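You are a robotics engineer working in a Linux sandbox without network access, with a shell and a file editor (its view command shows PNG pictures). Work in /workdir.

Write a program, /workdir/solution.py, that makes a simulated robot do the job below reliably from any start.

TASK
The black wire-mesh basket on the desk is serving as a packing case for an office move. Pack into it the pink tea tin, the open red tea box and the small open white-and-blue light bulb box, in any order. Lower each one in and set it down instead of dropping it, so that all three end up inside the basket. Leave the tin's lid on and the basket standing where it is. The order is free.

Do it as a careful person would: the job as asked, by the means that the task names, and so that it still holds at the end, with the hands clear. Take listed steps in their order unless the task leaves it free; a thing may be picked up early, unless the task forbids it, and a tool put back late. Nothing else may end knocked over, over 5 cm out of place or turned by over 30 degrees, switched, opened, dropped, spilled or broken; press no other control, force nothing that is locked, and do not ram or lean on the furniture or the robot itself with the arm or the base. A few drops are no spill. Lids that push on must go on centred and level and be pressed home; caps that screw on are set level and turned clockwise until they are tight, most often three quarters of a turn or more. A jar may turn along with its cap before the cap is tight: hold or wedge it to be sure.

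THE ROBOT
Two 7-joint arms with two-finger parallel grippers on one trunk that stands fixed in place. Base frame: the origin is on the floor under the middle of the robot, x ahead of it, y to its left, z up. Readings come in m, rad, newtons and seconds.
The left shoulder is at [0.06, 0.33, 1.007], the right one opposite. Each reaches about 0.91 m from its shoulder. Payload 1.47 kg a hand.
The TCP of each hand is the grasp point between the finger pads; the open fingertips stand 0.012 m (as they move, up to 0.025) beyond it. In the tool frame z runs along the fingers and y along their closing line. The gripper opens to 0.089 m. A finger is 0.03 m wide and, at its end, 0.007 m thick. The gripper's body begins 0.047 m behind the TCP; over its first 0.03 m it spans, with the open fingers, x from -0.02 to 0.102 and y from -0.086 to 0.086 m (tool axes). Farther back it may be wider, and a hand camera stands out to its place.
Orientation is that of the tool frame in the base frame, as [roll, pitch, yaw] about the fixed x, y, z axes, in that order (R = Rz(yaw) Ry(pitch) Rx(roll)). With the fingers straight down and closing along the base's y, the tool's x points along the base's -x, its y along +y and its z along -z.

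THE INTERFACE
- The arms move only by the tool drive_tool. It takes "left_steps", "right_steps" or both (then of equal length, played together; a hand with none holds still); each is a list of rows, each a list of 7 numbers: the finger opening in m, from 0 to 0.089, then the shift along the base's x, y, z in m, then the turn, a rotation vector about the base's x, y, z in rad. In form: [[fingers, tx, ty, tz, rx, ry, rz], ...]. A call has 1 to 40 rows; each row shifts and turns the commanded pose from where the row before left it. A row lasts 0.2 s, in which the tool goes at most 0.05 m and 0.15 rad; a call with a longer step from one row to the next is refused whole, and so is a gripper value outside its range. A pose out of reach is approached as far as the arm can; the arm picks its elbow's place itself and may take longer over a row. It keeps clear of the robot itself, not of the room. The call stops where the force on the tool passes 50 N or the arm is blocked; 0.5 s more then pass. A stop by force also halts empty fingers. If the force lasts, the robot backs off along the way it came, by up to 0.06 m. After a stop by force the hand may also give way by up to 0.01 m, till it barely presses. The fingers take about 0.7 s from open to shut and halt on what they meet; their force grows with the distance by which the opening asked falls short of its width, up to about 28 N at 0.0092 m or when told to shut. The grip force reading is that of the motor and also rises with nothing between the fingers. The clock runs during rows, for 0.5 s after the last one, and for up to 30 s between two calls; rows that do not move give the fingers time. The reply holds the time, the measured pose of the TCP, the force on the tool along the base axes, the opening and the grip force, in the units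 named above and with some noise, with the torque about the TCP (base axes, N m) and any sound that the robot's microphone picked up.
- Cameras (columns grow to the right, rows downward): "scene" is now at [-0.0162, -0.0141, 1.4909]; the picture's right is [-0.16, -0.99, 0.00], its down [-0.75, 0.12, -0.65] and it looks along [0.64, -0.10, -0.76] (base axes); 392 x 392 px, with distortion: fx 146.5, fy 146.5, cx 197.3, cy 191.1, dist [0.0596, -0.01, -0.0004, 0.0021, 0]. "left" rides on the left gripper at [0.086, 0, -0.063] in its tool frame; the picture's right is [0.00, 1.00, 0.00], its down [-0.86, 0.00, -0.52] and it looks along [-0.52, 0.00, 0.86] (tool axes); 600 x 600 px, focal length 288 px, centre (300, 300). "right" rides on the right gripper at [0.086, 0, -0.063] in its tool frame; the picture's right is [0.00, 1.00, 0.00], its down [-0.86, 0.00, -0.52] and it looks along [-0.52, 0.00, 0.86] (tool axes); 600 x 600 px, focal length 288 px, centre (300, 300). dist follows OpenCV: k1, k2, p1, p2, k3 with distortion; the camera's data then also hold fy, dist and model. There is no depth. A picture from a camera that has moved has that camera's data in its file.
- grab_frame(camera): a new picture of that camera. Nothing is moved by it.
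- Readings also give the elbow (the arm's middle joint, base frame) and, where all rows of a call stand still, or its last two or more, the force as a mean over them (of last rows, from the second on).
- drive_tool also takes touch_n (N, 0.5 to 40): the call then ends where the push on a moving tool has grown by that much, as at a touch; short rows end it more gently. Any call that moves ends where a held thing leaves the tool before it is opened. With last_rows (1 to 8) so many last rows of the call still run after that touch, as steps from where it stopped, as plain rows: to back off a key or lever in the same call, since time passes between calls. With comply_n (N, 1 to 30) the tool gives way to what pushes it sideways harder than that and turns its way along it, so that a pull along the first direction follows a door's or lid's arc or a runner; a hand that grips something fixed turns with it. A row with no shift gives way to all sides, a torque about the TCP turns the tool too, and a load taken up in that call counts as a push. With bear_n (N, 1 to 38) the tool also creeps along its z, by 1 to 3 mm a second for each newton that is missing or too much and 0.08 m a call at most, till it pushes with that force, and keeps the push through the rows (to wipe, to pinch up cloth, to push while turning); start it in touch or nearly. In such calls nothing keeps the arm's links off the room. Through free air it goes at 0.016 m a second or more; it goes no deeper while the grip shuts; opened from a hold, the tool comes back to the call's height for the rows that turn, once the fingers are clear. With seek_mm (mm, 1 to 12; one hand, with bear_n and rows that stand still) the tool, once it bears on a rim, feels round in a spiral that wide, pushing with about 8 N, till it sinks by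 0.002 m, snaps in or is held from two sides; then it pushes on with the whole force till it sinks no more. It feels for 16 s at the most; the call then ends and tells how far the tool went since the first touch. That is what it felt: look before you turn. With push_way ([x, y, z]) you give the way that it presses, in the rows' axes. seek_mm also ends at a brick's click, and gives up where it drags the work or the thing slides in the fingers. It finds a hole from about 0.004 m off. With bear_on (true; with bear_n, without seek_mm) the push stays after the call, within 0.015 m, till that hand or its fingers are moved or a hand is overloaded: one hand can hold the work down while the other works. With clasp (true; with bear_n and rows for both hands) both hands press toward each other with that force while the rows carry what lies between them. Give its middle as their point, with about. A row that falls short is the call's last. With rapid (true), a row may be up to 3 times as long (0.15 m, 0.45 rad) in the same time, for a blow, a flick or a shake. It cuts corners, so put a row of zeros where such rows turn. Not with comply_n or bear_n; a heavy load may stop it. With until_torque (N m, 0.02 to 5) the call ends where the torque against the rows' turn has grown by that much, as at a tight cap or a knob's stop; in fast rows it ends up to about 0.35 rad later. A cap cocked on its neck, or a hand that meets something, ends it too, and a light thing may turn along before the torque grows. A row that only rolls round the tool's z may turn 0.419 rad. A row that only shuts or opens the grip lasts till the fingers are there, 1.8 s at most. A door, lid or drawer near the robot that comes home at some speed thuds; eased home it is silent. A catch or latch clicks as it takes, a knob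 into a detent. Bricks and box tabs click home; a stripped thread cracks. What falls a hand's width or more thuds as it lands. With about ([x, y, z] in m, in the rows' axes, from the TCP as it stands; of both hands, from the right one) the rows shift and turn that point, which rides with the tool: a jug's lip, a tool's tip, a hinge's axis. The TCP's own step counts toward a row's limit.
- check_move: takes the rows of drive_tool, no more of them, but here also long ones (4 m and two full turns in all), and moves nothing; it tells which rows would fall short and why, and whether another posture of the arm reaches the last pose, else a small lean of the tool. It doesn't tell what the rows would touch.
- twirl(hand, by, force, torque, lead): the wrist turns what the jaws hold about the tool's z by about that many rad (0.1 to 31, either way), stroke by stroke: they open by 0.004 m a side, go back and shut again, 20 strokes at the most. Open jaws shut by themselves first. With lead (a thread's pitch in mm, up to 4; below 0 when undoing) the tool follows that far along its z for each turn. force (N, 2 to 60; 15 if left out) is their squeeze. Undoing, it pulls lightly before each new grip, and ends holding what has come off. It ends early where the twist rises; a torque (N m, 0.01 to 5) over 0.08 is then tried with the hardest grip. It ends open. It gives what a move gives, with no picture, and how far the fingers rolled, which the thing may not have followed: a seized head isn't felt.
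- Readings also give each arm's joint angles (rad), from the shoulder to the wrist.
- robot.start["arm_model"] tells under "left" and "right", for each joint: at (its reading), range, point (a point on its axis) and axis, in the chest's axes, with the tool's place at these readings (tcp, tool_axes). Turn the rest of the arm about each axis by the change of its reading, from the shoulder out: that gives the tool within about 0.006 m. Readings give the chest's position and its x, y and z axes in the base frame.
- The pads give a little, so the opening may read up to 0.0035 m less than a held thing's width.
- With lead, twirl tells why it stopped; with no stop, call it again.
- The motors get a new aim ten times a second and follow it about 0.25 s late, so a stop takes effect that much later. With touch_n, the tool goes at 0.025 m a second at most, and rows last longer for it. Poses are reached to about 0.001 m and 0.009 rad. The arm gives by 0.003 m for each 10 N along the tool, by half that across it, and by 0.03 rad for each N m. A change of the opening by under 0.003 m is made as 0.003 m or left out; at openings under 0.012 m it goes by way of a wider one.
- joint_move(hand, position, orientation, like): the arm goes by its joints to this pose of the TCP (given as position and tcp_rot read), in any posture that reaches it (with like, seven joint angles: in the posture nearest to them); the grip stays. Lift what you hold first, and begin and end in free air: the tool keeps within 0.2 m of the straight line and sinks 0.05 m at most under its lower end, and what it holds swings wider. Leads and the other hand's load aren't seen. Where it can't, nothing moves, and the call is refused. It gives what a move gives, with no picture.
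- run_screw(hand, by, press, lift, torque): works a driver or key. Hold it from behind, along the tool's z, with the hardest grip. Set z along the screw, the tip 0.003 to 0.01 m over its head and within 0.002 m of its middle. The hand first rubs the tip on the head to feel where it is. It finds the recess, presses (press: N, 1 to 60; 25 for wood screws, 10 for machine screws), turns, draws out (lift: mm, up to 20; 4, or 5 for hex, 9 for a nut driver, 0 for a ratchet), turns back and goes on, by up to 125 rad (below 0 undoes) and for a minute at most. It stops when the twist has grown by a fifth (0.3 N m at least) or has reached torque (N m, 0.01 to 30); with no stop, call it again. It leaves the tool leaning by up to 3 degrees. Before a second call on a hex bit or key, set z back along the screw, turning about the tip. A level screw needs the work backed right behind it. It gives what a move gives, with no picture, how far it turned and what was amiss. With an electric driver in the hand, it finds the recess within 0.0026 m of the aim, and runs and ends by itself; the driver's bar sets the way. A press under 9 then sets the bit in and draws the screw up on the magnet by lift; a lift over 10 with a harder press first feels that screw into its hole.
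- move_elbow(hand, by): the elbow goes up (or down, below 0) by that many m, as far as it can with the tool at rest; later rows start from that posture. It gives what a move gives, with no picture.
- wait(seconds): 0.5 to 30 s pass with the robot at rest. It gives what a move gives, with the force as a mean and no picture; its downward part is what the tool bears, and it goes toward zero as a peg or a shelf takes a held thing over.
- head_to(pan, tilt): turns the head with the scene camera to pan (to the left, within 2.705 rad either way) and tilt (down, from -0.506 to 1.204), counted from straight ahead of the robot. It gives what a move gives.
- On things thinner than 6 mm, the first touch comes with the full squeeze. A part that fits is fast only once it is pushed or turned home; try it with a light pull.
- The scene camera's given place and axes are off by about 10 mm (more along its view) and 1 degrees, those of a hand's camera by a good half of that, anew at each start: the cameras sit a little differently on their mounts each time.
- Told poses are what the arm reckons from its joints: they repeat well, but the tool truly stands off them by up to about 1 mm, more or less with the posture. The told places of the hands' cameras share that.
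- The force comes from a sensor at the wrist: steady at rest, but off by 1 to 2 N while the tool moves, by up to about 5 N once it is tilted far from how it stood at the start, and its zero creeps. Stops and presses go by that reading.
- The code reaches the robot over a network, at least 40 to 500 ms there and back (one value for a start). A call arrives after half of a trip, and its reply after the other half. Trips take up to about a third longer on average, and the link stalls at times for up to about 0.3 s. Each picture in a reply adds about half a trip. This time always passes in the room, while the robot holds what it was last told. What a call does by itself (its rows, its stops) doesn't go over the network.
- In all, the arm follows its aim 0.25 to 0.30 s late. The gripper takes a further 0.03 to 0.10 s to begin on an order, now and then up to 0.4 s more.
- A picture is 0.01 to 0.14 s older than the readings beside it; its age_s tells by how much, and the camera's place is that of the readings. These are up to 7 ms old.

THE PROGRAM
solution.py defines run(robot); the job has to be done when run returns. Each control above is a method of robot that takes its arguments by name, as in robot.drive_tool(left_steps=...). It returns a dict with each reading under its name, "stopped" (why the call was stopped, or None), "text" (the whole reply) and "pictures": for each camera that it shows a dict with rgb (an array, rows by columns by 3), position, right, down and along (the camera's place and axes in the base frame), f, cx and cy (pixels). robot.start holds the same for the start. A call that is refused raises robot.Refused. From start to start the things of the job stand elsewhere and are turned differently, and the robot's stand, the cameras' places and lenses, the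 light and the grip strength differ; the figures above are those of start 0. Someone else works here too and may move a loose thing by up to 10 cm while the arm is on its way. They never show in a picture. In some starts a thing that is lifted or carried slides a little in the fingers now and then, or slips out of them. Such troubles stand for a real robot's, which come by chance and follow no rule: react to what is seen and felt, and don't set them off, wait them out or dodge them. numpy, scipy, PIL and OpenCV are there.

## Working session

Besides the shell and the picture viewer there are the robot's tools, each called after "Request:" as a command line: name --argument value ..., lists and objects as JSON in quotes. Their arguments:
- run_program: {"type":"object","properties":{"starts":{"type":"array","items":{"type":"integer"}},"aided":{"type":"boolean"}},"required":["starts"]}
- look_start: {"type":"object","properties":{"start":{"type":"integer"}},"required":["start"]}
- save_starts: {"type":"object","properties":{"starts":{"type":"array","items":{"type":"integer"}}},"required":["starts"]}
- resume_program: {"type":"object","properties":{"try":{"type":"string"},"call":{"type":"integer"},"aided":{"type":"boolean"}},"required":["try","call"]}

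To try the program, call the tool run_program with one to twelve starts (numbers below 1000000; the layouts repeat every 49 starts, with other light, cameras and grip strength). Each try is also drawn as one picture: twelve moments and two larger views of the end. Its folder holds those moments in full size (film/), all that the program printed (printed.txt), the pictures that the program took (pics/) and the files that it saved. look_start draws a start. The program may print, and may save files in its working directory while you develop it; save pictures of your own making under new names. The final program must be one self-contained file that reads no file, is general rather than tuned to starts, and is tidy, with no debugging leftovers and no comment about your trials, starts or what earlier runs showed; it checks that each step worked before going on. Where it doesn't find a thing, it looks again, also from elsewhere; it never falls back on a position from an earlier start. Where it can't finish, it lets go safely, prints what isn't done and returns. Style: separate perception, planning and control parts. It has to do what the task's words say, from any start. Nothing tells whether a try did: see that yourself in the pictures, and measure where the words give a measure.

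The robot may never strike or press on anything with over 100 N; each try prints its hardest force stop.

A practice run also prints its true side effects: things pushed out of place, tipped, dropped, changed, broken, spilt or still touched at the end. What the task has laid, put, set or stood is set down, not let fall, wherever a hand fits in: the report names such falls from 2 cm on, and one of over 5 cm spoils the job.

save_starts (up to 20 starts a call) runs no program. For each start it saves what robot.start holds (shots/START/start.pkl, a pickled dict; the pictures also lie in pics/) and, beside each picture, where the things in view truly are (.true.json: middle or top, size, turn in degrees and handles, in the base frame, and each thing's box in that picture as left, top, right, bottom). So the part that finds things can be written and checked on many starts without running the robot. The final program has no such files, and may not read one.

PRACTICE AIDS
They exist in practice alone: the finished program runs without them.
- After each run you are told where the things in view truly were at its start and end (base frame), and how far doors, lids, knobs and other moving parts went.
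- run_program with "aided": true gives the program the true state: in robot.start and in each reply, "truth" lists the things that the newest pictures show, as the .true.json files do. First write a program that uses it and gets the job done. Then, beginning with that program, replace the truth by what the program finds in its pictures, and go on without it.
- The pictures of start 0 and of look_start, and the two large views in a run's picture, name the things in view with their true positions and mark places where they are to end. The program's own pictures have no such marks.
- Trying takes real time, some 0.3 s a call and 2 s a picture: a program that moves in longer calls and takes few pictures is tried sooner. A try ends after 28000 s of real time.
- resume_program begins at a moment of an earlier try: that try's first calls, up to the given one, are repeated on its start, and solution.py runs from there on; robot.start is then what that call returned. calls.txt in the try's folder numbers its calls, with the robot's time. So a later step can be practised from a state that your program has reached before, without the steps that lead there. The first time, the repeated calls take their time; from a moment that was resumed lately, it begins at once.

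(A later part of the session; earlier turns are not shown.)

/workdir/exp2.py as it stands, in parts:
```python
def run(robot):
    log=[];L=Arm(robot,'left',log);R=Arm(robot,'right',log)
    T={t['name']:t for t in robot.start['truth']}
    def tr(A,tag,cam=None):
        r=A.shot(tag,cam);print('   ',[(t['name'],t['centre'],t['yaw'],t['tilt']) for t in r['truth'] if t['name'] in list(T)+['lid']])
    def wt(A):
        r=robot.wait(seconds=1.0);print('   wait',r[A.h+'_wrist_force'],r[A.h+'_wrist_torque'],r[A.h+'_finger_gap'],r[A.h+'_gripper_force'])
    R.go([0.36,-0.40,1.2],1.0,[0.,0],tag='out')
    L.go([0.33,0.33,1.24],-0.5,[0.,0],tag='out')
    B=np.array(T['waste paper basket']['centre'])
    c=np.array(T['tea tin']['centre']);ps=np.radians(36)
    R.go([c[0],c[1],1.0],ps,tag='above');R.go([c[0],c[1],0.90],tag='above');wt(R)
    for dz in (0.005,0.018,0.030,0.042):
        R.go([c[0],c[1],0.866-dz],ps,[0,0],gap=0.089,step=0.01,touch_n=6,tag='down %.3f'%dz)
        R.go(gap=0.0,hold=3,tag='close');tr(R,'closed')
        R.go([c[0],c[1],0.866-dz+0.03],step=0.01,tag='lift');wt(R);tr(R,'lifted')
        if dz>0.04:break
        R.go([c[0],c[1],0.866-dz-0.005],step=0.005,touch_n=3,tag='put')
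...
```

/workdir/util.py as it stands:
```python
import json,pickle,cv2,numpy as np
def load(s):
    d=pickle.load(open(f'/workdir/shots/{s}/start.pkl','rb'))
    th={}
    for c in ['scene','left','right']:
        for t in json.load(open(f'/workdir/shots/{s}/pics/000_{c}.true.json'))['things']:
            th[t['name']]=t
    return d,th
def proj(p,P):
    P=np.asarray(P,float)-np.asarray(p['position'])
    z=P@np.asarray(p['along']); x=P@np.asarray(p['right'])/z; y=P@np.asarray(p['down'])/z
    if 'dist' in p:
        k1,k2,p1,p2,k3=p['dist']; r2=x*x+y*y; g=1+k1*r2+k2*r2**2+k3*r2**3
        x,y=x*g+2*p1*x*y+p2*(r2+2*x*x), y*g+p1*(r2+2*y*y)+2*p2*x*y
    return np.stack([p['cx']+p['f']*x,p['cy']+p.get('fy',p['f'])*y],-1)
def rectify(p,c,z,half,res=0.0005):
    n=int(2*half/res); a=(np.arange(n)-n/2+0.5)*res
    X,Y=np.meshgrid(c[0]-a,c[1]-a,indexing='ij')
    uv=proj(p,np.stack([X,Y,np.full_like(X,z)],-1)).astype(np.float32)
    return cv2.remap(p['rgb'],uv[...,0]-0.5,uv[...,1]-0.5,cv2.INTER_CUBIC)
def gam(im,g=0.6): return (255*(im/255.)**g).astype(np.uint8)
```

View /workdir/runs/004_start0/film.png

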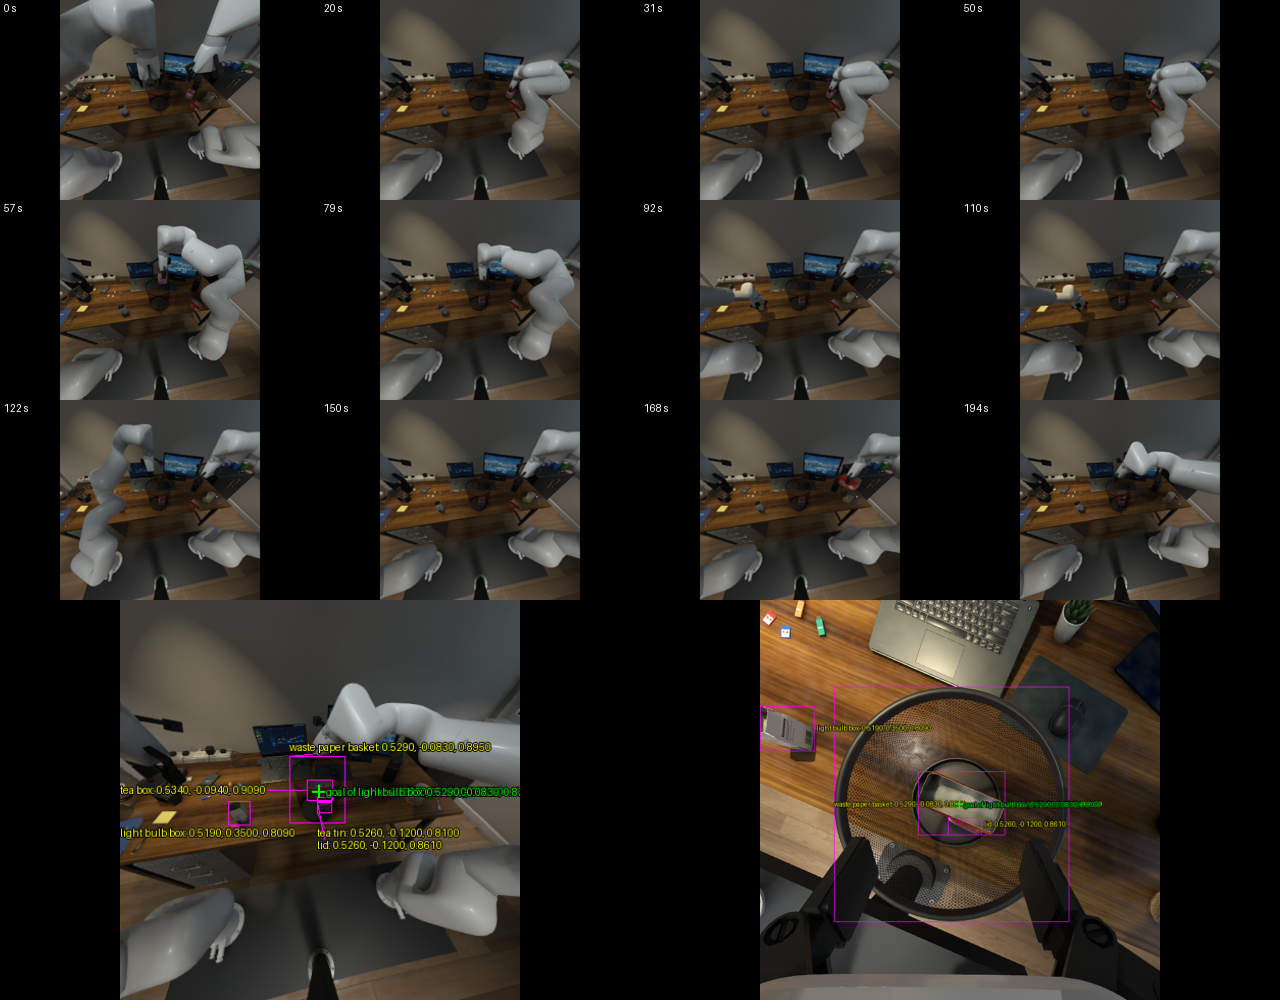

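```bash
cd /workdir; cat > fk.py <<'E'
import pickle,numpy as np
from scipy.spatial.transform import Rotation as Rot
from util import load
d,_=load(0);AM=d['arm_model']
def fk(h,q):
    m=AM[h];P=np.array(m['point']+[m['tcp']]);A=np.array(m['axis']);
    for i in range(7):
        r=Rot.from_rotvec(A[i]*(q[i]-m['at'][i]));P[i+1:]=P[i]+r.apply(P[i+1:]-P[i]);
        if i<6:A[i+1:]=r.apply(A[i+1:])
    return P+[0,0,1.007],A
def describe(h,r):
    q=r[h+'_joint angles'];P,A=fk(h,q);S=P[0];E=P[3];W=P[4]
    ax=(W-S)/np.linalg.norm(W-S);e=E-S;e-=ax*(e@ax);up=np.array([0,0,1.])-ax*ax[2];sw=np.degrees(np.arctan2(np.cross(up,e)@ax,up@e))
    return f"{h} tcp {np.round(P[7],3)} W {np.round(W,3)} |SW| {np.linalg.norm(W-S):.3f} swivel {sw:.0f} fore slope {np.degrees(np.arcsin(abs(A[4][2]))):.0f} q {np.round(q,2)}"
if __name__=='__main__':
    for run in ('003','004'):
        log=pickle.load(open(f'runs/{run}_start0/log.pkl','rb'));last=None
        for h,t,r in log:
            if 'pictures' in r or t.startswith(('close','lift','put','open','down 0.0')):continue
            print(t,describe(h,r))
E
python3 fk.py | cut -c1-190; python3 -c "
import cv2
im=cv2.imread('runs/004_start0/film.png');cv2.imwrite('viz/a.png',cv2.resize(im[760:850,110:530],None,fx=3,fy=3))"; ls runs/004_start0/film runs/004_start0/pics | grep -v json | tr '\n' ' '
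```

```text
out right tcp [ 0.331 -0.361  1.239] W [ 0.232 -0.375  1.478] |SW| 0.503 swivel 32 fore slope 24 q [ 0.52 -0.64 -0.31  1.77 -0.22  1.88 -1.12]
out left tcp [0.33  0.33  1.241] W [0.23  0.341 1.478] |SW| 0.501 swivel -15 fore slope 22 q [ 0.3  -0.61 -0.15  1.78 -0.1   1.86 -1.16]
v1 right tcp [ 0.427 -0.459  1.234] W [ 0.327 -0.51   1.467] |SW| 0.561 swivel 24 fore slope 17 q [ 0.66 -0.3  -0.92  1.46  0.06  1.83 -1.43]
v2 right tcp [ 0.481 -0.163  1.222] W [ 0.298 -0.227  1.393] |SW| 0.465 swivel -0 fore slope 4 q [ 0.4  -0.44  0.    1.95 -0.07  1.08  0.12]
v3 right tcp [ 0.405 -0.33   1.195] W [ 0.175 -0.346  1.312] |SW| 0.326 swivel 18 fore slope 5 q [ 0.22 -1.02 -0.13  2.5  -0.24  0.87  0.18]
v4 right tcp [ 0.489 -0.45   1.192] W [ 0.37  -0.373  1.407] |SW| 0.508 swivel 0 fore slope 4 q [-0.11 -0.25 -0.02  1.75 -0.27  1.42  0.88]
v5 right tcp [ 0.38  -0.4    1.201] W [ 0.186 -0.397  1.372] |SW| 0.392 swivel 31 fore slope 12 q [ 0.16 -0.9  -0.24  2.25 -0.18  1.22 -0.03]
 right tcp [ 0.38  -0.4    1.201] W [ 0.186 -0.397  1.372] |SW| 0.392 swivel 31 fore slope 12 q [ 0.16 -0.9  -0.24  2.25 -0.18  1.22 -0.03]
v1 left tcp [0.428 0.459 1.235] W [0.331 0.501 1.47 ] |SW| 0.563 swivel -13 fore slope 16 q [ 0.29 -0.2  -0.68  1.44  0.18  1.85 -1.54]
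v2 left tcp [0.481 0.162 1.219] W [0.298 0.221 1.391] |SW| 0.464 swivel 7 fore slope 3 q [ 0.19 -0.44  0.16  1.95  0.05  1.08  0.04]
v3 left tcp [0.406 0.33  1.195] W [0.175 0.333 1.312] |SW| 0.326 swivel -3 fore slope 4 q [ 0.04 -1.01 -0.02  2.5  -0.04  0.85  0.03]
v4 left tcp [0.49  0.45  1.191] W [0.37  0.37  1.406] |SW| 0.507 swivel 4 fore slope 4 q [-0.35 -0.26  0.18  1.75 -0.21  1.4   0.83]
v5 left tcp [0.38  0.398 1.2  ] W [0.187 0.385 1.371] |SW| 0.389 swivel -17 fore slope 10 q [-0.05 -0.88 -0.13  2.26 -0.02  1.2  -0.16]
 left tcp [0.38  0.398 1.2  ] W [0.187 0.385 1.371] |SW| 0.389 swivel -17 fore slope 10 q [-0.05 -0.88 -0.13  2.26 -0.02  1.2  -0.16]
tin top right tcp [ 0.54  -0.492  0.951] W [ 0.355 -0.456  1.127] |SW| 0.343 swivel 10 fore slope 42 q [ 0.55 -0.2  -0.9   2.44  0.16  0.32 -0.52]
tin top right tcp [ 0.52  -0.493  0.901] W [ 0.34  -0.444  1.08 ] |SW| 0.312 swivel 9 fore slope 51 q [ 0.76 -0.17 -1.12  2.55  0.3   0.16 -0.68]
tea top right tcp [ 0.386 -0.492  0.922] W [ 0.199 -0.456  1.097] |SW| 0.208 swivel 24 fore slope 39 q [-0.04 -0.69 -0.62  2.91 -0.18  0.36 -0.48]
tin side right tcp [ 0.432 -0.491  0.868] W [ 0.189 -0.422  0.922] |SW| 0.180 swivel 68 fore slope 28 q [ 0.95 -1.14 -2.02  3.   -0.42 -0.75 -1.21]
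bulb top left tcp [0.428 0.304 0.932] W [0.233 0.309 1.102] |SW| 0.199 swivel 4 fore slope 42 q [-0.01 -0.64  0.12  2.94  0.04  0.29  0.07]
bulb pre left tcp [0.468 0.305 0.938] W [0.392 0.31  1.185] |SW| 0.377 swivel 1 fore slope 33 q [-0.02 -0.17  0.08  2.31  0.02  1.    0.04]
out right tcp [ 0.36  -0.401  1.199] W [ 0.284 -0.405  1.446] |SW| 0.498 swivel 27 fore slope 15 q [ 0.48 -0.54 -0.43  1.8  -0.22  1.84 -0.96]
out left tcp [0.331 0.33  1.239] W [0.257 0.336 1.487] |SW| 0.518 swivel -7 fore slope 22 q [ 0.16 -0.5  -0.09  1.7  -0.04  1.95 -0.43]
above right tcp [ 0.581 -0.492  0.999] W [ 0.513 -0.46   1.246] |SW| 0.529 swivel -13 fore slope 17 q [ 0.31  0.31 -0.72  1.64  0.21  1.28 -1.08]
above right tcp [ 0.58  -0.493  0.9  ] W [ 0.514 -0.457  1.147] |SW| 0.492 swivel -15 fore slope 31 q [ 0.32  0.4  -0.71  1.83  0.3   1.03 -1.14]
up right tcp [ 0.531 -0.462  1.159] W [ 0.458 -0.437  1.406] |SW| 0.574 swivel -5 fore slope 6 q [ 0.31  0.11 -0.64  1.38  0.06  1.67 -0.95]
over right tcp [ 0.535 -0.119  1.16 ] W [ 0.464 -0.145  1.407] |SW| 0.597 swivel -7 fore slope 8 q [ 0.72  0.24 -0.38  1.2   0.09  1.72 -1.2 ]
in right tcp [ 0.534 -0.119  0.869] W [ 0.462 -0.144  1.116] |SW| 0.456 swivel -5 fore slope 40 q [ 0.7   0.28 -0.3   1.99  0.1   0.88 -1.22]
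floor right tcp [ 0.532 -0.119  0.831] W [ 0.46  -0.142  1.078] |SW| 0.448 swivel -6 fore slope 45 q [ 0.73  0.35 -0.33  2.02  0.15  0.79 -1.25]
out right tcp [ 0.533 -0.12   1.081] W [ 0.462 -0.148  1.328] |SW| 0.546 swivel -3 fore slope 6 q [ 0.7   0.14 -0.32  1.55  0.04  1.46 -1.18]
back right tcp [ 0.4   -0.42   1.149] W [ 0.324 -0.417  1.396] |SW| 0.478 swivel 21 fore slope 5 q [ 0.43 -0.46 -0.49  1.89 -0.21  1.66 -0.44]
above left tcp [0.467 0.306 0.92 ] W [0.394 0.311 1.167] |SW| 0.371 swivel 0 fore slope 36 q [ 0.02 -0.14  0.04  2.33  0.01  0.96  0.34]
up left tcp [0.468 0.306 1.169] W [0.392 0.309 1.416] |SW| 0.527 swivel 1 fore slope 6 q [ 0.02 -0.18  0.04  1.65  0.    1.67  0.35]
over left tcp [ 0.53  -0.015  1.165] W [0.47  0.033 1.412] |SW| 0.649 swivel 164 fore slope 28 q [ 0.57  0.76  0.32  0.34 -0.25  2.06 -0.78]
in left tcp [ 0.534 -0.032  0.879] W [0.481 0.022 1.126] |SW| 0.536 swivel -13 fore slope 30 q [ 0.31  0.55  0.43  1.6  -0.26  1.05 -0.65]
floor left tcp [ 0.544 -0.042  0.834] W [0.484 0.02  1.077] |SW| 0.529 swivel -13 fore slope 36 q [ 0.33  0.62  0.4   1.64 -0.3   0.9  -0.62]
out left tcp [ 0.544 -0.04   1.102] W [0.48  0.017 1.346] |SW| 0.624 swivel -15 fore slope 6 q [ 0.4   0.54  0.44  0.96 -0.23  1.64 -0.7 ]
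out left tcp [0.329 0.329 1.24 ] W [0.253 0.328 1.487] |SW| 0.517 swivel 2 fore slope 22 q [-0.06 -0.51  0.03  1.7   0.02  1.95 -0.52]
above right tcp [ 0.426 -0.492  0.9  ] W [ 0.353 -0.471  1.147] |SW| 0.354 swivel 9 fore slope 39 q [ 0.39 -0.2  -0.78  2.4  -0.19  0.9  -0.7 ]
down right tcp [ 0.425 -0.494  0.803] W [ 0.359 -0.455  1.05 ] |SW| 0.327 swivel -4 fore slope 57 q [ 0.39  0.1  -0.8   2.5   0.12  0.58 -0.95]
up right tcp [ 0.425 -0.492  1.129] W [ 0.351 -0.476  1.376] |SW| 0.492 swivel 19 fore slope 1 q [ 0.44 -0.34 -0.69  1.83 -0.21  1.58 -0.65]
over right tcp [ 0.534 -0.095  1.132] W [ 0.463 -0.126  1.378] |SW| 0.584 swivel -5 fore slope 3 q [ 0.74  0.22 -0.34  1.3   0.07  1.62 -1.16]
in right tcp [ 0.534 -0.094  0.96 ] W [ 0.462 -0.125  1.206] |SW| 0.493 swivel -5 fore slope 25 q [ 0.8   0.21 -0.38  1.82  0.09  1.12 -1.17]
floor right tcp [ 0.534 -0.095  0.924] W [ 0.462 -0.125  1.171] |SW| 0.480 swivel -5 fore slope 31 q [ 0.79  0.24 -0.36  1.88  0.1   1.03 -1.18]
out right tcp [ 0.534 -0.095  1.124] W [ 0.463 -0.126  1.37 ] |SW| 0.579 swivel -5 fore slope 2 q [ 0.74  0.22 -0.34  1.34  0.07  1.6  -1.16]
final right tcp [ 0.498 -0.099  1.152] W [ 0.327 -0.19   1.323] |SW| 0.437 swivel 6 fore slope 9 q [ 0.78 -0.35 -0.22  2.07 -0.2   0.88  0.22]
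runs/004_start0/film: 00_0s.png 01_20s.png 02_31s.png 03_50s.png 04_57s.png 05_79s.png 06_92s.png 07_110s.png 08_122s.png 09_150s.png 10_168s.png 11_194s.png  runs/004_start0/pics: 000_left.png 000_right.png 000_scene.png 010_right.png 014_right.png 020_right.png 024_right.png 030_right.png 033_right.png 039_right.png 043_right.png 045_right.png 048_right.png 049_scene.png 052_right.png 055_right.png 056_scene.png 059_right.png 072_left.png 076_left.png 087_left.png 091_left.png 093_left.png 096_left.png 099_left.png 102_left.png 103_scene.png 106_left.png 118_right.png 122_right.png 124_right.png 127_right.png 130_right.png 133_right.png 136_right.png 
```

```bash
cd /workdir; mkdir -p src; cat > src/a_head.py <<'E'
"""Packs the tea tin, the light bulb box and the tea box into the mesh basket.

The tin and the bulb box are stood side by side on the basket's floor and the tea
box is laid on top of them, since the hand cannot bring the low tea box down to
the floor without the wrist meeting the rim. A thing that the packing arm cannot
reach is first set down, by the other arm, on a free part of the desk.

Parts: measures, perception, planning, control, the job.
"""
import itertools
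from dataclasses import dataclass, replace

import cv2
import numpy as np
from scipy import ndimage
from scipy.optimize import least_squares
from scipy.spatial.transform import Rotation

# =============================================================================
# Measures (metres, radians, base frame)
# =============================================================================

DESK = 0.75
BASKET_FLOOR = DESK + 0.005
BASKET_RIM = DESK + 0.29
FOOT_RADIUS, RIM_RADIUS = 0.106, 0.127

TIN, BULB, TEA = "tea tin", "light bulb box", "tea box"
PACKING_ORDER = (TIN, BULB, TEA)
SIZE = {TIN: (0.082, 0.082, 0.116), BULB: (0.062, 0.062, 0.118), TEA: (0.140, 0.066, 0.078)}

SIDES = ("left", "right")
OUTWARD = {"left": 1.0, "right": -1.0}
SHOULDER = {side: np.array([0.06, 0.33 * OUTWARD[side], 1.007]) for side in SIDES}
UPPER_ARM, FOREARM, FOREARM_KINK = 0.2977, 0.3512, 0.22
WRIST_BACK, WRIST_ASIDE, ARM_RADIUS = 0.247, 0.076, 0.048
FULL_OPENING = 0.089
CAMERA_ON_TOOL = np.array([0.086, 0.0, -0.063])


def wrap(angle, period=2 * np.pi):
    """The equivalent of an angle that is nearest to zero."""
    return (angle + period / 2) % period - period / 2


def heading(angle):
    return np.stack([np.cos(angle), np.sin(angle)], -1)


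def unit(vectors):
    return vectors / np.maximum(np.linalg.norm(vectors, axis=-1, keepdims=True), 1e-9)


def grid(*axes):
    """All combinations of the axes' values, one to a row."""
    return np.array(list(itertools.product(*axes)), float)


@dataclass(frozen=True)
class Box:
    """A thing at rest: middle, heading of its first edge, edges (the last upright), level it stands on."""
    x: float
    y: float
    yaw: float
    size: tuple
    base: float = DESK

    @property
    def xy(self):
        return np.array([self.x, self.y])

    @property
    def top(self):
        return self.base + self.size[2]

    @property
    def middle(self):
        return np.array([self.x, self.y, self.base + self.size[2] / 2])

    @property
    def axes(self):
        c, s = np.cos(self.yaw), np.sin(self.yaw)
        return np.array([[c, -s, 0], [s, c, 0], [0, 0, 1]])

    def points(self, fractions):
        """Points given in fractions (-1 to 1) of the half edges."""
        return self.middle + (fractions * np.array(self.size) / 2) @ self.axes.T

    def distance(self, points):
        """Signed distance of points from the surface."""
        excess = np.abs((points - self.middle) @ self.axes) - np.array(self.size) / 2
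        return np.linalg.norm(np.maximum(excess, 0), axis=-1) + np.minimum(excess.max(-1), 0)


CORNERS = grid((-1, 1), (-1, 1), (-1, 1))

E
cat > src/c_plan.py <<'E'

# =============================================================================
# Planning
#
# A hand's pose is (x, y, z, yaw, pitch): the TCP, the heading of the camera's
# side of the tool, and the swing of the fingers from plumb toward that heading.
# Where a pose is too far for the arm, the tool also leans outward as needed.
# =============================================================================

CARRY_HEIGHT = BASKET_RIM + 0.14
USABLE_REACH = 0.632
USABLE_TWIST = 2.65
GRIP_DEPTH = {TIN: 0.014, BULB: 0.014, TEA: 0.020}
SIDE_ROOM = 0.007
FIRST_SLOT_OFFSET = 0.036
AMPLE_ROOM, FAIR_ROOM, LEAST_ROOM = 0.020, 0.007, 0.001
SKIN = np.array([f for f in grid(np.linspace(-1, 1, 5), np.linspace(-1, 1, 5), (-1, 1))
                 if np.abs(f[:2]).max() == 1])


def bearing(side, xy):
    """Heading from a shoulder to points."""
    offset = np.asarray(xy)[..., :2] - SHOULDER[side][:2]
    return np.arctan2(offset[..., 1], offset[..., 0])


def span(side, xy):
    return np.linalg.norm(np.asarray(xy)[..., :2] - SHOULDER[side][:2], axis=-1)


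def upright_axes(yaw, pitch):
    """Tool axes (columns) without any lean."""
    angles = np.stack(np.broadcast_arrays(np.pi, -np.asarray(pitch), yaw), -1)
    return Rotation.from_euler("xyz", angles).as_matrix()


def wrist_of(side, tcp, finger_way):
    flange = tcp - WRIST_BACK * finger_way
    out = flange - SHOULDER[side]
    return flange - WRIST_ASIDE * unit(out - finger_way * (out * finger_way).sum(-1, keepdims=True))


def tool_axes(side, poses):
    """Tool axes of poses with the least outward lean that brings each within reach, and that lean."""
    axes = upright_axes(poses[:, 3], poses[:, 4])
    hinge = np.c_[heading(bearing(side, poses) - np.pi / 2), np.zeros(len(poses))]

    def leaning(lean):
        return Rotation.from_rotvec(hinge * lean[:, None]).as_matrix() @ axes

    def too_far(lean):
        wrist = wrist_of(side, poses[:, :3], leaning(lean)[:, :, 2])
        return np.linalg.norm(wrist - SHOULDER[side], axis=1) > USABLE_REACH

    low = np.zeros(len(poses))
    high = np.where(too_far(low), 1.0, 0.0)
    for _ in range(9 if high.any() else 0):
        middle = (low + high) / 2
        far = too_far(middle)
        low, high = np.where(far, middle, low), np.where(far, high, middle)
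    return leaning(high), high


def arm_spine(side, poses, axes):
    """Points along the middle of the wrist and the forearm, with the elbow up."""
    finger_way = axes[:, :, 2]
    wrist = wrist_of(side, poses[:, :3], finger_way)
    out = wrist - SHOULDER[side]
    length = np.linalg.norm(out, axis=1)
    bend = np.arccos(np.clip((FOREARM ** 2 + length ** 2 - UPPER_ARM ** 2) / (2 * FOREARM * length), -1, 1))
    slope = bend - np.arcsin(out[:, 2] / length) + FOREARM_KINK - 0.08
    back = np.c_[-unit(out[:, :2]) * np.cos(slope)[:, None], np.sin(slope)]
    forearm = wrist[:, None] + np.linspace(0, 0.32, 17)[:, None] * back[:, None]
    neck = poses[:, None, :3] - np.linspace(0.10, WRIST_BACK, 6)[:, None] * finger_way[:, None]
    return np.concatenate([forearm, neck], 1)


def finger_points(opening):
    profile = ((0.0, 0.02), (0.007, 0.02), (0.013, -0.015), (0.022, -0.03), (0.0415, -0.047), (0.0415, -0.07))
    return np.array([(x, way * (opening / 2 + out), z)
                     for x in (-0.015, 0.015) for way in (-1, 1) for out, z in profile])


PALM_POINTS = np.vstack([grid((-0.02, 0.02), (-0.05, -0.025, 0, 0.025, 0.05), (-0.047,)),
                         grid((-0.04, 0.04), (-0.035, 0, 0.035), (-0.08,)),
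                         grid((0.06, 0.08, 0.102), (-0.02, 0, 0.02), (-0.047,)),
                         grid((0.102,), (-0.02, 0.02), (-0.08,))])


def basket_distance(points, centre, inside):
    """Distance of points from the basket's wall, negative on its wrong side."""
    radial = np.linalg.norm(points[..., :2] - centre, axis=-1) - FOOT_RADIUS
    height = points[..., 2] - DESK
    flare, depth = RIM_RADIUS - FOOT_RADIUS, BASKET_RIM - DESK
    share = np.clip((radial * flare + height * depth) / (flare ** 2 + depth ** 2), 0, 1)
    distance = np.hypot(radial - share * flare, height - share * depth)
    wrong = (share < 1) & ((radial > share * flare) == inside)
    return np.where(wrong, -distance, distance) - 0.003


@dataclass(frozen=True)
class Grip:
    """How a thing sits in a hand: its edges (along the hand's heading, across the jaws,
    upright), the hand's pitch, and the TCP's place ahead of its middle and under its top."""
    size: tuple
    pitch: float
    ahead: float
    depth: float

    @property
    def release_opening(self):
        return min(FULL_OPENING, self.size[1] + 2 * SIDE_ROOM)

    def poses(self, places, base):
        """Hand poses that have the thing resting at places (x, y, hand's yaw) on a level."""
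        xy = places[:, :2] + self.ahead * heading(places[:, 2])
        z = np.full(len(places), base + self.size[2] - self.depth)
        return np.c_[xy, z, places[:, 2], np.full(len(places), self.pitch)]

    def box_at(self, pose, base):
        x, y = pose[:2] - self.ahead * heading(pose[3])
        return Box(x, y, pose[3], self.size, base)

    def in_tool(self, fractions):
        """Points of the thing in the tool frame."""
        box = Box(-self.ahead, 0.0, 0.0, self.size, self.depth - self.size[2])
        return box.points(fractions) @ upright_axes(0.0, self.pitch)


@dataclass(frozen=True)
class Station:
    """A hand's pose at a thing or at a place for it, reached straight down from the carrying height."""
    side: str
    grip: Grip
    pose: np.ndarray
    base: float
    room: float
    cost: float

    @property
    def box(self):
        return self.grip.box_at(self.pose, self.base)


def raised(pose, z):
    return np.r_[pose[:2], z, pose[3:]]


class Planner:
    """Chooses grips and places that keep hand, arm and load clear of all that the scene knows of."""

    def __init__(self, scene, name):
        self.scene, self.name = scene, name
        self.others = [box for other, box in scene.boxes.items() if other != name]
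        self.packed = [box for box in self.others if scene.in_basket(box)]

    def room(self, side, grip, poses, opening, base, inside):
        """Least free distance at each pose, and how deep the hand dips into unexplored space."""
        axes, _ = tool_axes(side, poses)
        local = np.vstack([finger_points(opening), PALM_POINTS])
        hand, load = (poses[:, None, :3] + np.einsum("nij,kj->nki", axes, points)
                      for points in (local, grip.in_tool(SKIN)))
        spine = arm_spine(side, poses, axes)
        gaps = [basket_distance(hand, self.scene.basket, inside), hand[..., 2] - DESK,
                basket_distance(load, self.scene.basket, inside),
                basket_distance(spine, self.scene.basket, inside) - ARM_RADIUS]
        for box in self.others:
            gaps += [box.distance(hand), box.distance(spine) - ARM_RADIUS]
            if box.top > base + 0.01:
                gaps.append(box.distance(load) + (0 if inside else FAIR_ROOM))
        dip = np.zeros(len(poses)) if inside else self.scene.clutter.dip(hand).max(1)
        return np.concatenate(gaps, 1).min(1), dip

    def stations(self, side, grip, places, base, opening, inside, keep=6):
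        """The best of the places (x, y, yaw) as stations, each judged over its whole way down."""
        places = places.copy()
        twist = wrap(places[:, 2] - bearing(side, places))
        places[:, 2] = bearing(side, places) + twist
        poses = grip.poses(places, base)
        _, lean = tool_axes(side, poses + [0, 0, 0.04, 0, 0])
        usable = (lean == 0) & (np.abs(twist) < USABLE_TWIST)
        poses, twist = poses[usable], twist[usable]
        if not len(poses):
            return []
        room, _ = self.room(side, grip, poses, opening, base, inside)
        found = []
        for i in np.argsort(-room)[:keep]:
            column = np.array([raised(poses[i], z) for z in np.arange(poses[i, 2], CARRY_HEIGHT, 0.02)])
            rooms, dips = self.room(side, grip, column, opening, base, inside)
            cost = (100 * (AMPLE_ROOM - min(rooms.min(), AMPLE_ROOM)) + 40 * dips.max()
                    + 2 * abs(grip.pitch) + 0.5 * max(abs(twist[i]) - 1.8, 0)
                    + 5 * max(span(side, poses[i]) - 0.6, 0))
            found.append(Station(side, grip, poses[i], base, rooms.min(), cost))
        return sorted(found, key=lambda station: station.cost)

    def grasps(self, side, box, pitches=(0.0, -0.25, 0.25, -0.5, 0.5)):
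        """All ways in which a hand can take a thing, the best first."""
        found = []
        for quarter, pitch in itertools.product((0, 1), pitches):
            size = (box.size[quarter], box.size[1 - quarter], box.size[2])
            if size[1] > FULL_OPENING - 0.006:
                continue
            grip = Grip(size, pitch, 0.010, GRIP_DEPTH[self.name])
            own = Box(-grip.ahead, 0.0, 0.0, size, grip.depth - size[2])
            if own.distance(PALM_POINTS @ upright_axes(0.0, pitch).T).min() < FAIR_ROOM:
                continue
            places = np.array([(box.x, box.y, box.yaw + (quarter + half) * np.pi / 2) for half in (0, 2)])
            found += self.stations(side, grip, places, box.base, FULL_OPENING, self.scene.in_basket(box))
        return sorted((s for s in found if s.room > LEAST_ROOM), key=lambda station: station.cost)

    def floor_places(self):
        """Places on the basket's floor; the first thing goes to one side and leaves the other free."""
        centre = self.scene.basket
        if self.packed:
            steps = np.arange(-0.06, 0.061, 0.004)
            offsets = np.array([o for o in grid(steps, steps) if 0.035 < np.hypot(*o) < 0.062])
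            offsets = offsets[np.min([b.distance(np.c_[centre + offsets, np.full(len(offsets), b.middle[2])])
                                      for b in self.packed], 0) > 0.03]
            return np.array([(*(centre + o), np.arctan2(-o[1], -o[0]) + turn)
                             for o in offsets for turn in np.linspace(-0.3, 0.3, 7)]).reshape(-1, 3)
        nearest = min(SIDES, key=lambda side: span(side, centre))
        yaws = bearing(nearest, centre) + (grid((-1, 1), np.linspace(1.2, 1.94, 5))).prod(1)
        return np.c_[centre - FIRST_SLOT_OFFSET * heading(yaws), yaws]

    def top_places(self, support):
        """Places on top of a packed thing, with the middle well within its upper face."""
        inward = self.scene.basket - support.xy
        xy = support.xy + unit(inward) * min(np.linalg.norm(inward), min(support.size[:2]) / 4)
        return np.array([(*xy, support.yaw + quarter * np.pi / 2) for quarter in range(4)])

    def slot(self, side, grip, least=FAIR_ROOM):
        """The best station for setting the held thing down in the basket, on its floor if that can be."""
        levels = [(self.floor_places(), BASKET_FLOOR)]
        if self.packed:
            highest = max(box.top for box in self.packed)
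            support = max((box for box in self.packed if box.top > highest - 0.008), key=lambda b: min(b.size[:2]))
            if highest + grip.size[2] < BASKET_RIM:
                levels.append((self.top_places(support), highest))
        for places, base in levels:
            found = [s for s in self.stations(side, grip, places, base, grip.release_opening, True)
                     if s.room > least] if len(places) else []
            if found:
                return found[0]
            if base == BASKET_FLOOR and self.name != TEA and grip.size[2] > grip.size[0]:
                break
        return None

    def direct(self, side, box, least=FAIR_ROOM):
        """(grasp, slot) with which one arm packs a thing, or None."""
        slots, plans = {}, []
        for grasp in self.grasps(side, box):
            if grasp.grip not in slots:
                slots[grasp.grip] = self.slot(side, grasp.grip, least)
            if slots[grasp.grip] and grasp.room > least:
                plans.append((grasp, slots[grasp.grip]))
        return min(plans, key=plan_cost, default=None)

    def desk_spots(self, side, packer, near):
        """Free spots of the desk that both arms reach, the handiest first."""
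        spots = grid(np.arange(0.42, 0.66, 0.02), np.arange(-0.6, 0.61, 0.02))
        spans = np.stack([span(side, spots), span(packer, spots)])
        from_basket = np.linalg.norm(spots - self.scene.basket, axis=1)
        from_things = np.min([np.full(len(spots), 1.0)] + [
            box.distance(np.c_[spots, np.full(len(spots), box.middle[2])]) for box in self.others], 0)
        free = ((spans.max(0) < 0.69) & (spans.min(0) > 0.33) & (from_basket > 0.21) & (from_things > 0.09)
                & self.scene.clutter.is_bare(spots))
        cost = (10 * np.maximum(spans.max(0) - 0.6, 0) + 10 * np.maximum(0.27 - from_basket, 0)
                + 10 * np.maximum(0.15 - from_things, 0) + 10 * np.maximum(0.47 - spots[:, 0], 0)
                + 0.3 * np.linalg.norm(spots - near, axis=1))
        return spots[free][np.argsort(cost[free])]

    def staging(self, side, grip, packer, near):
        """A station on the desk at which to leave the held thing so that the packer can pack it."""
        for spot in self.desk_spots(side, packer, near)[:30:3]:
            middle = (bearing(side, spot) + bearing(packer, spot)) / 2
            places = np.array([(*spot, middle + turn) for turn in np.linspace(-1.6, 1.6, 5)])
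            for station in self.stations(side, grip, places, DESK, FULL_OPENING, False):
                if station.room > FAIR_ROOM and self.direct(packer, station.box):
                    return station
        return None

    def next_move(self, box):
        """(grasp, packer): how to take a thing, and which arm is to bring it into the basket."""
        plans = [plan for plan in (self.direct(side, box) for side in SIDES) if plan]
        best = min(plans, key=plan_cost, default=None)
        if best and plan_cost(best) < 3.0:
            return best[0], best[0].side
        packer = min(SIDES, key=lambda side: span(side, self.scene.basket))
        grasps = sorted((g for side in SIDES for g in self.grasps(side, box)), key=lambda g: g.cost)
        for grasp in grasps[:3]:
            if best and best[0].cost < grasp.cost + 0.5 and best[0].side == packer:
                break
            if self.staging(grasp.side, grasp.grip, packer, box.xy):
                return grasp, (packer if grasp.side != packer else None)
        plans = plans or [plan for plan in (self.direct(side, box, LEAST_ROOM) for side in SIDES) if plan]
        best = min(plans, key=plan_cost, default=None)
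        return (best[0], best[0].side) if best else (None, None)


def plan_cost(plan):
    return sum(station.cost for station in plan)

E
cat > tplan.py <<'E'
import sys,time
exec(open('src/a_head.py').read()+open('src/c_plan.py').read())
from util import load
class Cl:
    def dip(s,p):
        return np.maximum(0,np.minimum(0.94-p[...,2],0.06-np.linalg.norm(p[...,:2]-[0.7,-0.62],axis=-1)))*3
    def is_bare(s,xy): return np.ones(len(xy),bool)
class Sc:
    clutter=Cl()
    def in_basket(s,b): return np.linalg.norm(b.xy-s.basket)<0.11
for st in range(40):
    d,th=load(st);sc=Sc();sc.basket=np.array(th['waste paper basket']['centre'][:2])
    sc.boxes={n:Box(*th[n]['centre'][:2],np.radians(th[n]['yaw']),SIZE[n]) for n in SIZE}
    out=f"{st} B {span('left',sc.basket):.2f} {span('right',sc.basket):.2f}";t=time.time()
    for n in PACKING_ORDER:
        for k in range(3):
            pl=Planner(sc,n);g,packer=pl.next_move(sc.boxes[n])
            if g is None: out+=' | FAIL '+n;break
            out+=f" | {g.side[0]} p{g.grip.pitch} r{g.room*1000:.0f} c{g.cost:.1f}"
            if packer==g.side:
                s=pl.slot(g.side,g.grip) or pl.slot(g.side,g.grip,LEAST_ROOM);sc.boxes[n]=s.box;out+=f" in r{s.room*1000:.0f} c{s.cost:.1f}"+('T' if s.base>0.8 else '');break
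            s=pl.staging(g.side,g.grip,packer or g.side,sc.boxes[n].xy);sc.boxes[n]=s.box;out+=f" STAGE {np.round(s.box.xy,2)}"
    print(out,f'{time.time()-t:.1f}s')
E
python3 tplan.py
```

```text
0 B 0.63 0.53 | r p0.0 r31 c0.0 in r16 c0.4 | l p0.0 r84 c0.0 in r13 c0.7 | r p0.0 r38 c0.0 in r20 c0.0T 0.4s
1 B 0.50 0.75 | r p0.0 r82 c0.4 STAGE [ 0.52 -0.04] | l p0.0 r82 c0.0 in r16 c0.4 | l p0.0 r84 c0.0 in r14 c0.6 | r p0.0 r38 c0.0 STAGE [ 0.48 -0.08] | l p0.0 r38 c0.0 in r20 c0.0T 0.7s
2 B 0.74 0.62 | r p0.0 r36 c0.2 in r16 c0.4 | r p0.0 r84 c0.3 in r14 c0.8 | r p0.0 r38 c0.0 in r20 c0.1T 0.4s
3 B 0.59 0.63 | r p0.0 r52 c0.0 in r16 c0.4 | l p0.0 r84 c0.0 in r15 c0.7 | r p0.0 r38 c0.0 in r20 c0.1T 0.3s
4 B 0.71 0.50 | r p0.0 r43 c0.0 in r16 c0.4 | l p0.0 r84 c0.0 STAGE [0.48 0.08] | r p0.0 r84 c0.0 in r14 c0.6 | r p0.0 r38 c0.0 in r20 c0.0T 0.9s
5 B 0.57 0.65 | r p0.0 r69 c0.0 in r16 c0.5 | l p0.0 r84 c0.0 in r13 c0.8 | r p0.0 r38 c0.0 in r20 c0.2T 0.3s
6 B 0.60 0.78 | r p0.0 r82 c0.0 STAGE [0.42 0.04] | l p0.0 r65 c0.0 in r16 c0.4 | l p0.0 r37 c0.0 in r15 c0.6 | l p0.0 r38 c0.4 in r20 c0.0T 0.6s
7 B 0.56 0.73 | r p0.0 r72 c0.0 STAGE [ 0.48 -0.08] | l p0.0 r70 c0.0 in r16 c0.4 | l p0.0 r84 c0.0 in r15 c0.6 | r p0.5 r33 c1.0 in r20 c1.8T 0.6s
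8 B 0.70 0.63 | r p0.0 r32 c0.0 in r16 c0.5 | l p0.0 r84 c0.0 STAGE [0.46 0.12] | r p0.0 r84 c0.0 in r15 c0.7 | r p0.0 r38 c0.0 in r20 c0.1T 0.9s
9 B 0.56 0.60 | r p0.0 r80 c0.0 in r16 c0.4 | l p0.0 r84 c0.0 in r15 c0.5 | r p0.0 r38 c0.0 in r20 c0.0T 0.3s
10 B 0.65 0.80 | r p0.0 r82 c0.2 STAGE [0.46 0.02] | l p0.0 r64 c0.0 in r16 c0.6 | l p-0.25 r9 c1.6 in r8 c2.0 | l p0.0 r38 c0.7 in r20 c0.2T 0.6s
11 B 0.71 0.57 | r p0.0 r24 c0.0 in r16 c0.4 | l p0.0 r84 c0.0 in r13 c1.0 | r p0.0 r38 c0.0 in r20 c0.0T 0.4s
12 B 0.66 0.55 | r p0.0 r27 c0.1 in r16 c0.4 | l p0.0 r84 c0.0 STAGE [0.46 0.16] | r p0.0 r84 c0.2 in r14 c0.7 | r p0.0 r38 c0.0 in r20 c0.0T 0.9s
13 B 0.64 0.58 | r p0.0 r82 c0.0 in r16 c0.4 | l p0.0 r42 c0.0 in r14 c0.6 | r p0.0 r38 c0.0 in r20 c0.0T 0.5s
14 B 0.72 0.49 | r p0.0 r36 c0.0 in r16 c0.4 | r p0.0 r48 c0.0 in r15 c0.6 | r p0.0 r38 c0.0 in r20 c0.0T 0.4s
15 B 0.71 0.57 | r p0.0 r58 c0.3 in r16 c0.4 | l p0.0 r84 c0.1 STAGE [0.48 0.1 ] | r p0.0 r84 c0.0 in r14 c0.7 | r p0.0 r38 c0.0 in r20 c0.0T 0.9s
16 B 0.50 0.77 | r p0.0 r27 c0.0 STAGE [ 0.54 -0.02] | l p0.0 r82 c0.0 in r16 c0.4 | l p0.0 r66 c0.0 in r14 c0.6 | l p0.5 r33 c1.8 in r20 c1.0T 0.5s
17 B 0.68 0.59 | r p0.0 r62 c0.0 in r16 c0.4 | l p0.0 r84 c0.0 STAGE [0.46 0.14] | r p0.0 r84 c0.1 in r15 c0.5 | r p0.0 r38 c0.1 in r20 c0.0T 1.0s
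18 B 0.64 0.54 | r p0.0 r22 c0.1 in r16 c0.4 | r p0.0 r72 c0.2 in r13 c0.8 | r p0.0 r38 c0.0 in r20 c0.0T 0.4s
19 B 0.51 0.79 | r p0.0 r40 c0.1 STAGE [0.56 0.  ] | l p0.0 r82 c0.0 in r16 c0.4 | l p0.0 r79 c0.0 in r15 c0.5 | l p0.0 r38 c0.6 in r20 c0.0T 0.6s
20 B 0.64 0.69 | r p0.0 r49 c0.0 in r16 c0.7 | l p0.0 r84 c0.0 in r14 c1.0 | r p0.25 r35 c0.5 in r20 c0.9T 0.3s
21 B 0.71 0.62 | r p0.0 r60 c0.1 in r16 c0.5 | l p0.0 r61 c0.0 STAGE [0.46 0.12] | r p0.0 r84 c0.0 in r14 c0.9 | r p0.0 r38 c0.0 in r20 c0.1T 1.0s
22 B 0.57 0.69 | r p0.0 r37 c0.0 in r16 c0.7 | l p0.0 r52 c0.0 in r14 c0.8 | l p0.0 r38 c0.3 in r20 c0.0T 0.4s
23 B 0.59 0.76 | r p0.0 r69 c0.3 STAGE [ 0.48 -0.08] | l p0.0 r82 c0.0 in r16 c0.4 | l p0.0 r35 c0.0 in r15 c0.6 | r p0.0 r38 c0.1 STAGE [ 0.48 -0.08] | l p0.0 r38 c0.0 in r20 c0.0T 0.6s
24 B 0.59 0.59 | r p0.0 r36 c0.0 in r16 c0.4 | l p0.0 r84 c0.0 in r15 c0.7 | r p0.0 r38 c0.0 in r20 c0.0T 0.3s
25 B 0.57 0.67 | r p0.0 r82 c0.0 in r16 c0.6 | l p0.0 r66 c0.0 in r15 c0.6 | r p0.0 r38 c0.0 in r20 c0.3T 0.3s
26 B 0.75 0.60 | r p0.0 r62 c0.4 in r16 c0.4 | r p0.0 r52 c0.0 in r13 c0.7 | r p0.0 r38 c0.0 in r20 c0.0T 0.4s
27 B 0.64 0.75 | r p0.0 r31 c0.0 STAGE [ 0.44 -0.04] | l p0.0 r71 c0.0 in r16 c0.6 | l p0.0 r25 c0.0 in r15 c0.9 | r p0.0 r38 c0.0 STAGE [ 0.48 -0.1 ] | l p0.0 r38 c0.1 in r20 c0.2T 0.8s
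28 B 0.60 0.61 | r p0.0 r82 c0.0 in r16 c0.4 | l p0.0 r60 c0.0 in r13 c0.7 | r p0.0 r38 c0.0 in r20 c0.0T 0.4s
29 B 0.70 0.61 | r p0.0 r82 c0.0 in r16 c0.4 | l p0.0 r84 c0.0 in r15 c0.9 | r p0.0 r38 c0.0 in r20 c0.0T 0.4s
30 B 0.64 0.76 | r p0.0 r48 c0.2 STAGE [ 0.48 -0.08] | l p0.0 r67 c0.0 in r16 c0.5 | l p0.0 r52 c0.1 in r15 c0.9 | r p0.0 r38 c0.0 STAGE [ 0.48 -0.08] | l p0.0 r38 c0.0 in r20 c0.2T 0.7s
31 B 0.54 0.59 | r p0.0 r23 c0.0 in r16 c0.4 | l p0.0 r84 c0.0 in r14 c0.7 | r p0.0 r38 c0.0 in r20 c0.0T 0.4s
32 B 0.47 0.67 | r p0.0 r78 c0.0 in r16 c0.6 | l p0.0 r84 c0.1 in r14 c0.7 | l p-0.5 r17 c1.5 STAGE [ 0.48 -0.1 ] | l p0.0 r38 c0.0 in r20 c0.0T 0.6s
33 B 0.61 0.66 | r p0.0 r63 c0.0 in r16 c0.6 | l p0.0 r84 c0.0 in r13 c0.9 | r p0.0 r38 c0.0 in r20 c0.3T 0.3s
34 B 0.52 0.86 | l p0.0 r82 c0.1 in r16 c0.4 | l p0.0 r36 c0.0 in r15 c0.5 | l p0.0 r38 c0.5 in r20 c0.0T 0.4s
35 B 0.59 0.53 | r p0.0 r82 c0.0 in r16 c0.4 | l p0.0 r56 c0.0 in r8 c1.8 | r p0.0 r38 c0.0 in r20 c0.0T 0.4s
36 B 0.64 0.71 | r p0.0 r29 c0.3 in r16 c0.8 | l p0.0 r84 c0.0 in r15 c0.9 | r p0.25 r35 c0.5 in r20 c1.0T 0.3s
37 B 0.54 0.65 | r p0.0 r64 c0.0 in r16 c0.5 | l p0.0 r64 c0.0 in r14 c0.7 | r p0.0 r38 c0.0 in r20 c0.2T 0.3s
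38 B 0.61 0.63 | r p0.0 r82 c0.0 in r16 c0.4 | l p0.0 r45 c0.0 in r14 c0.7 | r p0.0 r38 c0.2 in r20 c0.1T 0.3s
39 B 0.76 0.54 | r p0.0 r35 c0.0 in r16 c0.4 | r p-0.25 r81 c1.2 in r8 c1.8 | r p0.0 r38 c0.0 in r20 c0.0T 0.4s
```

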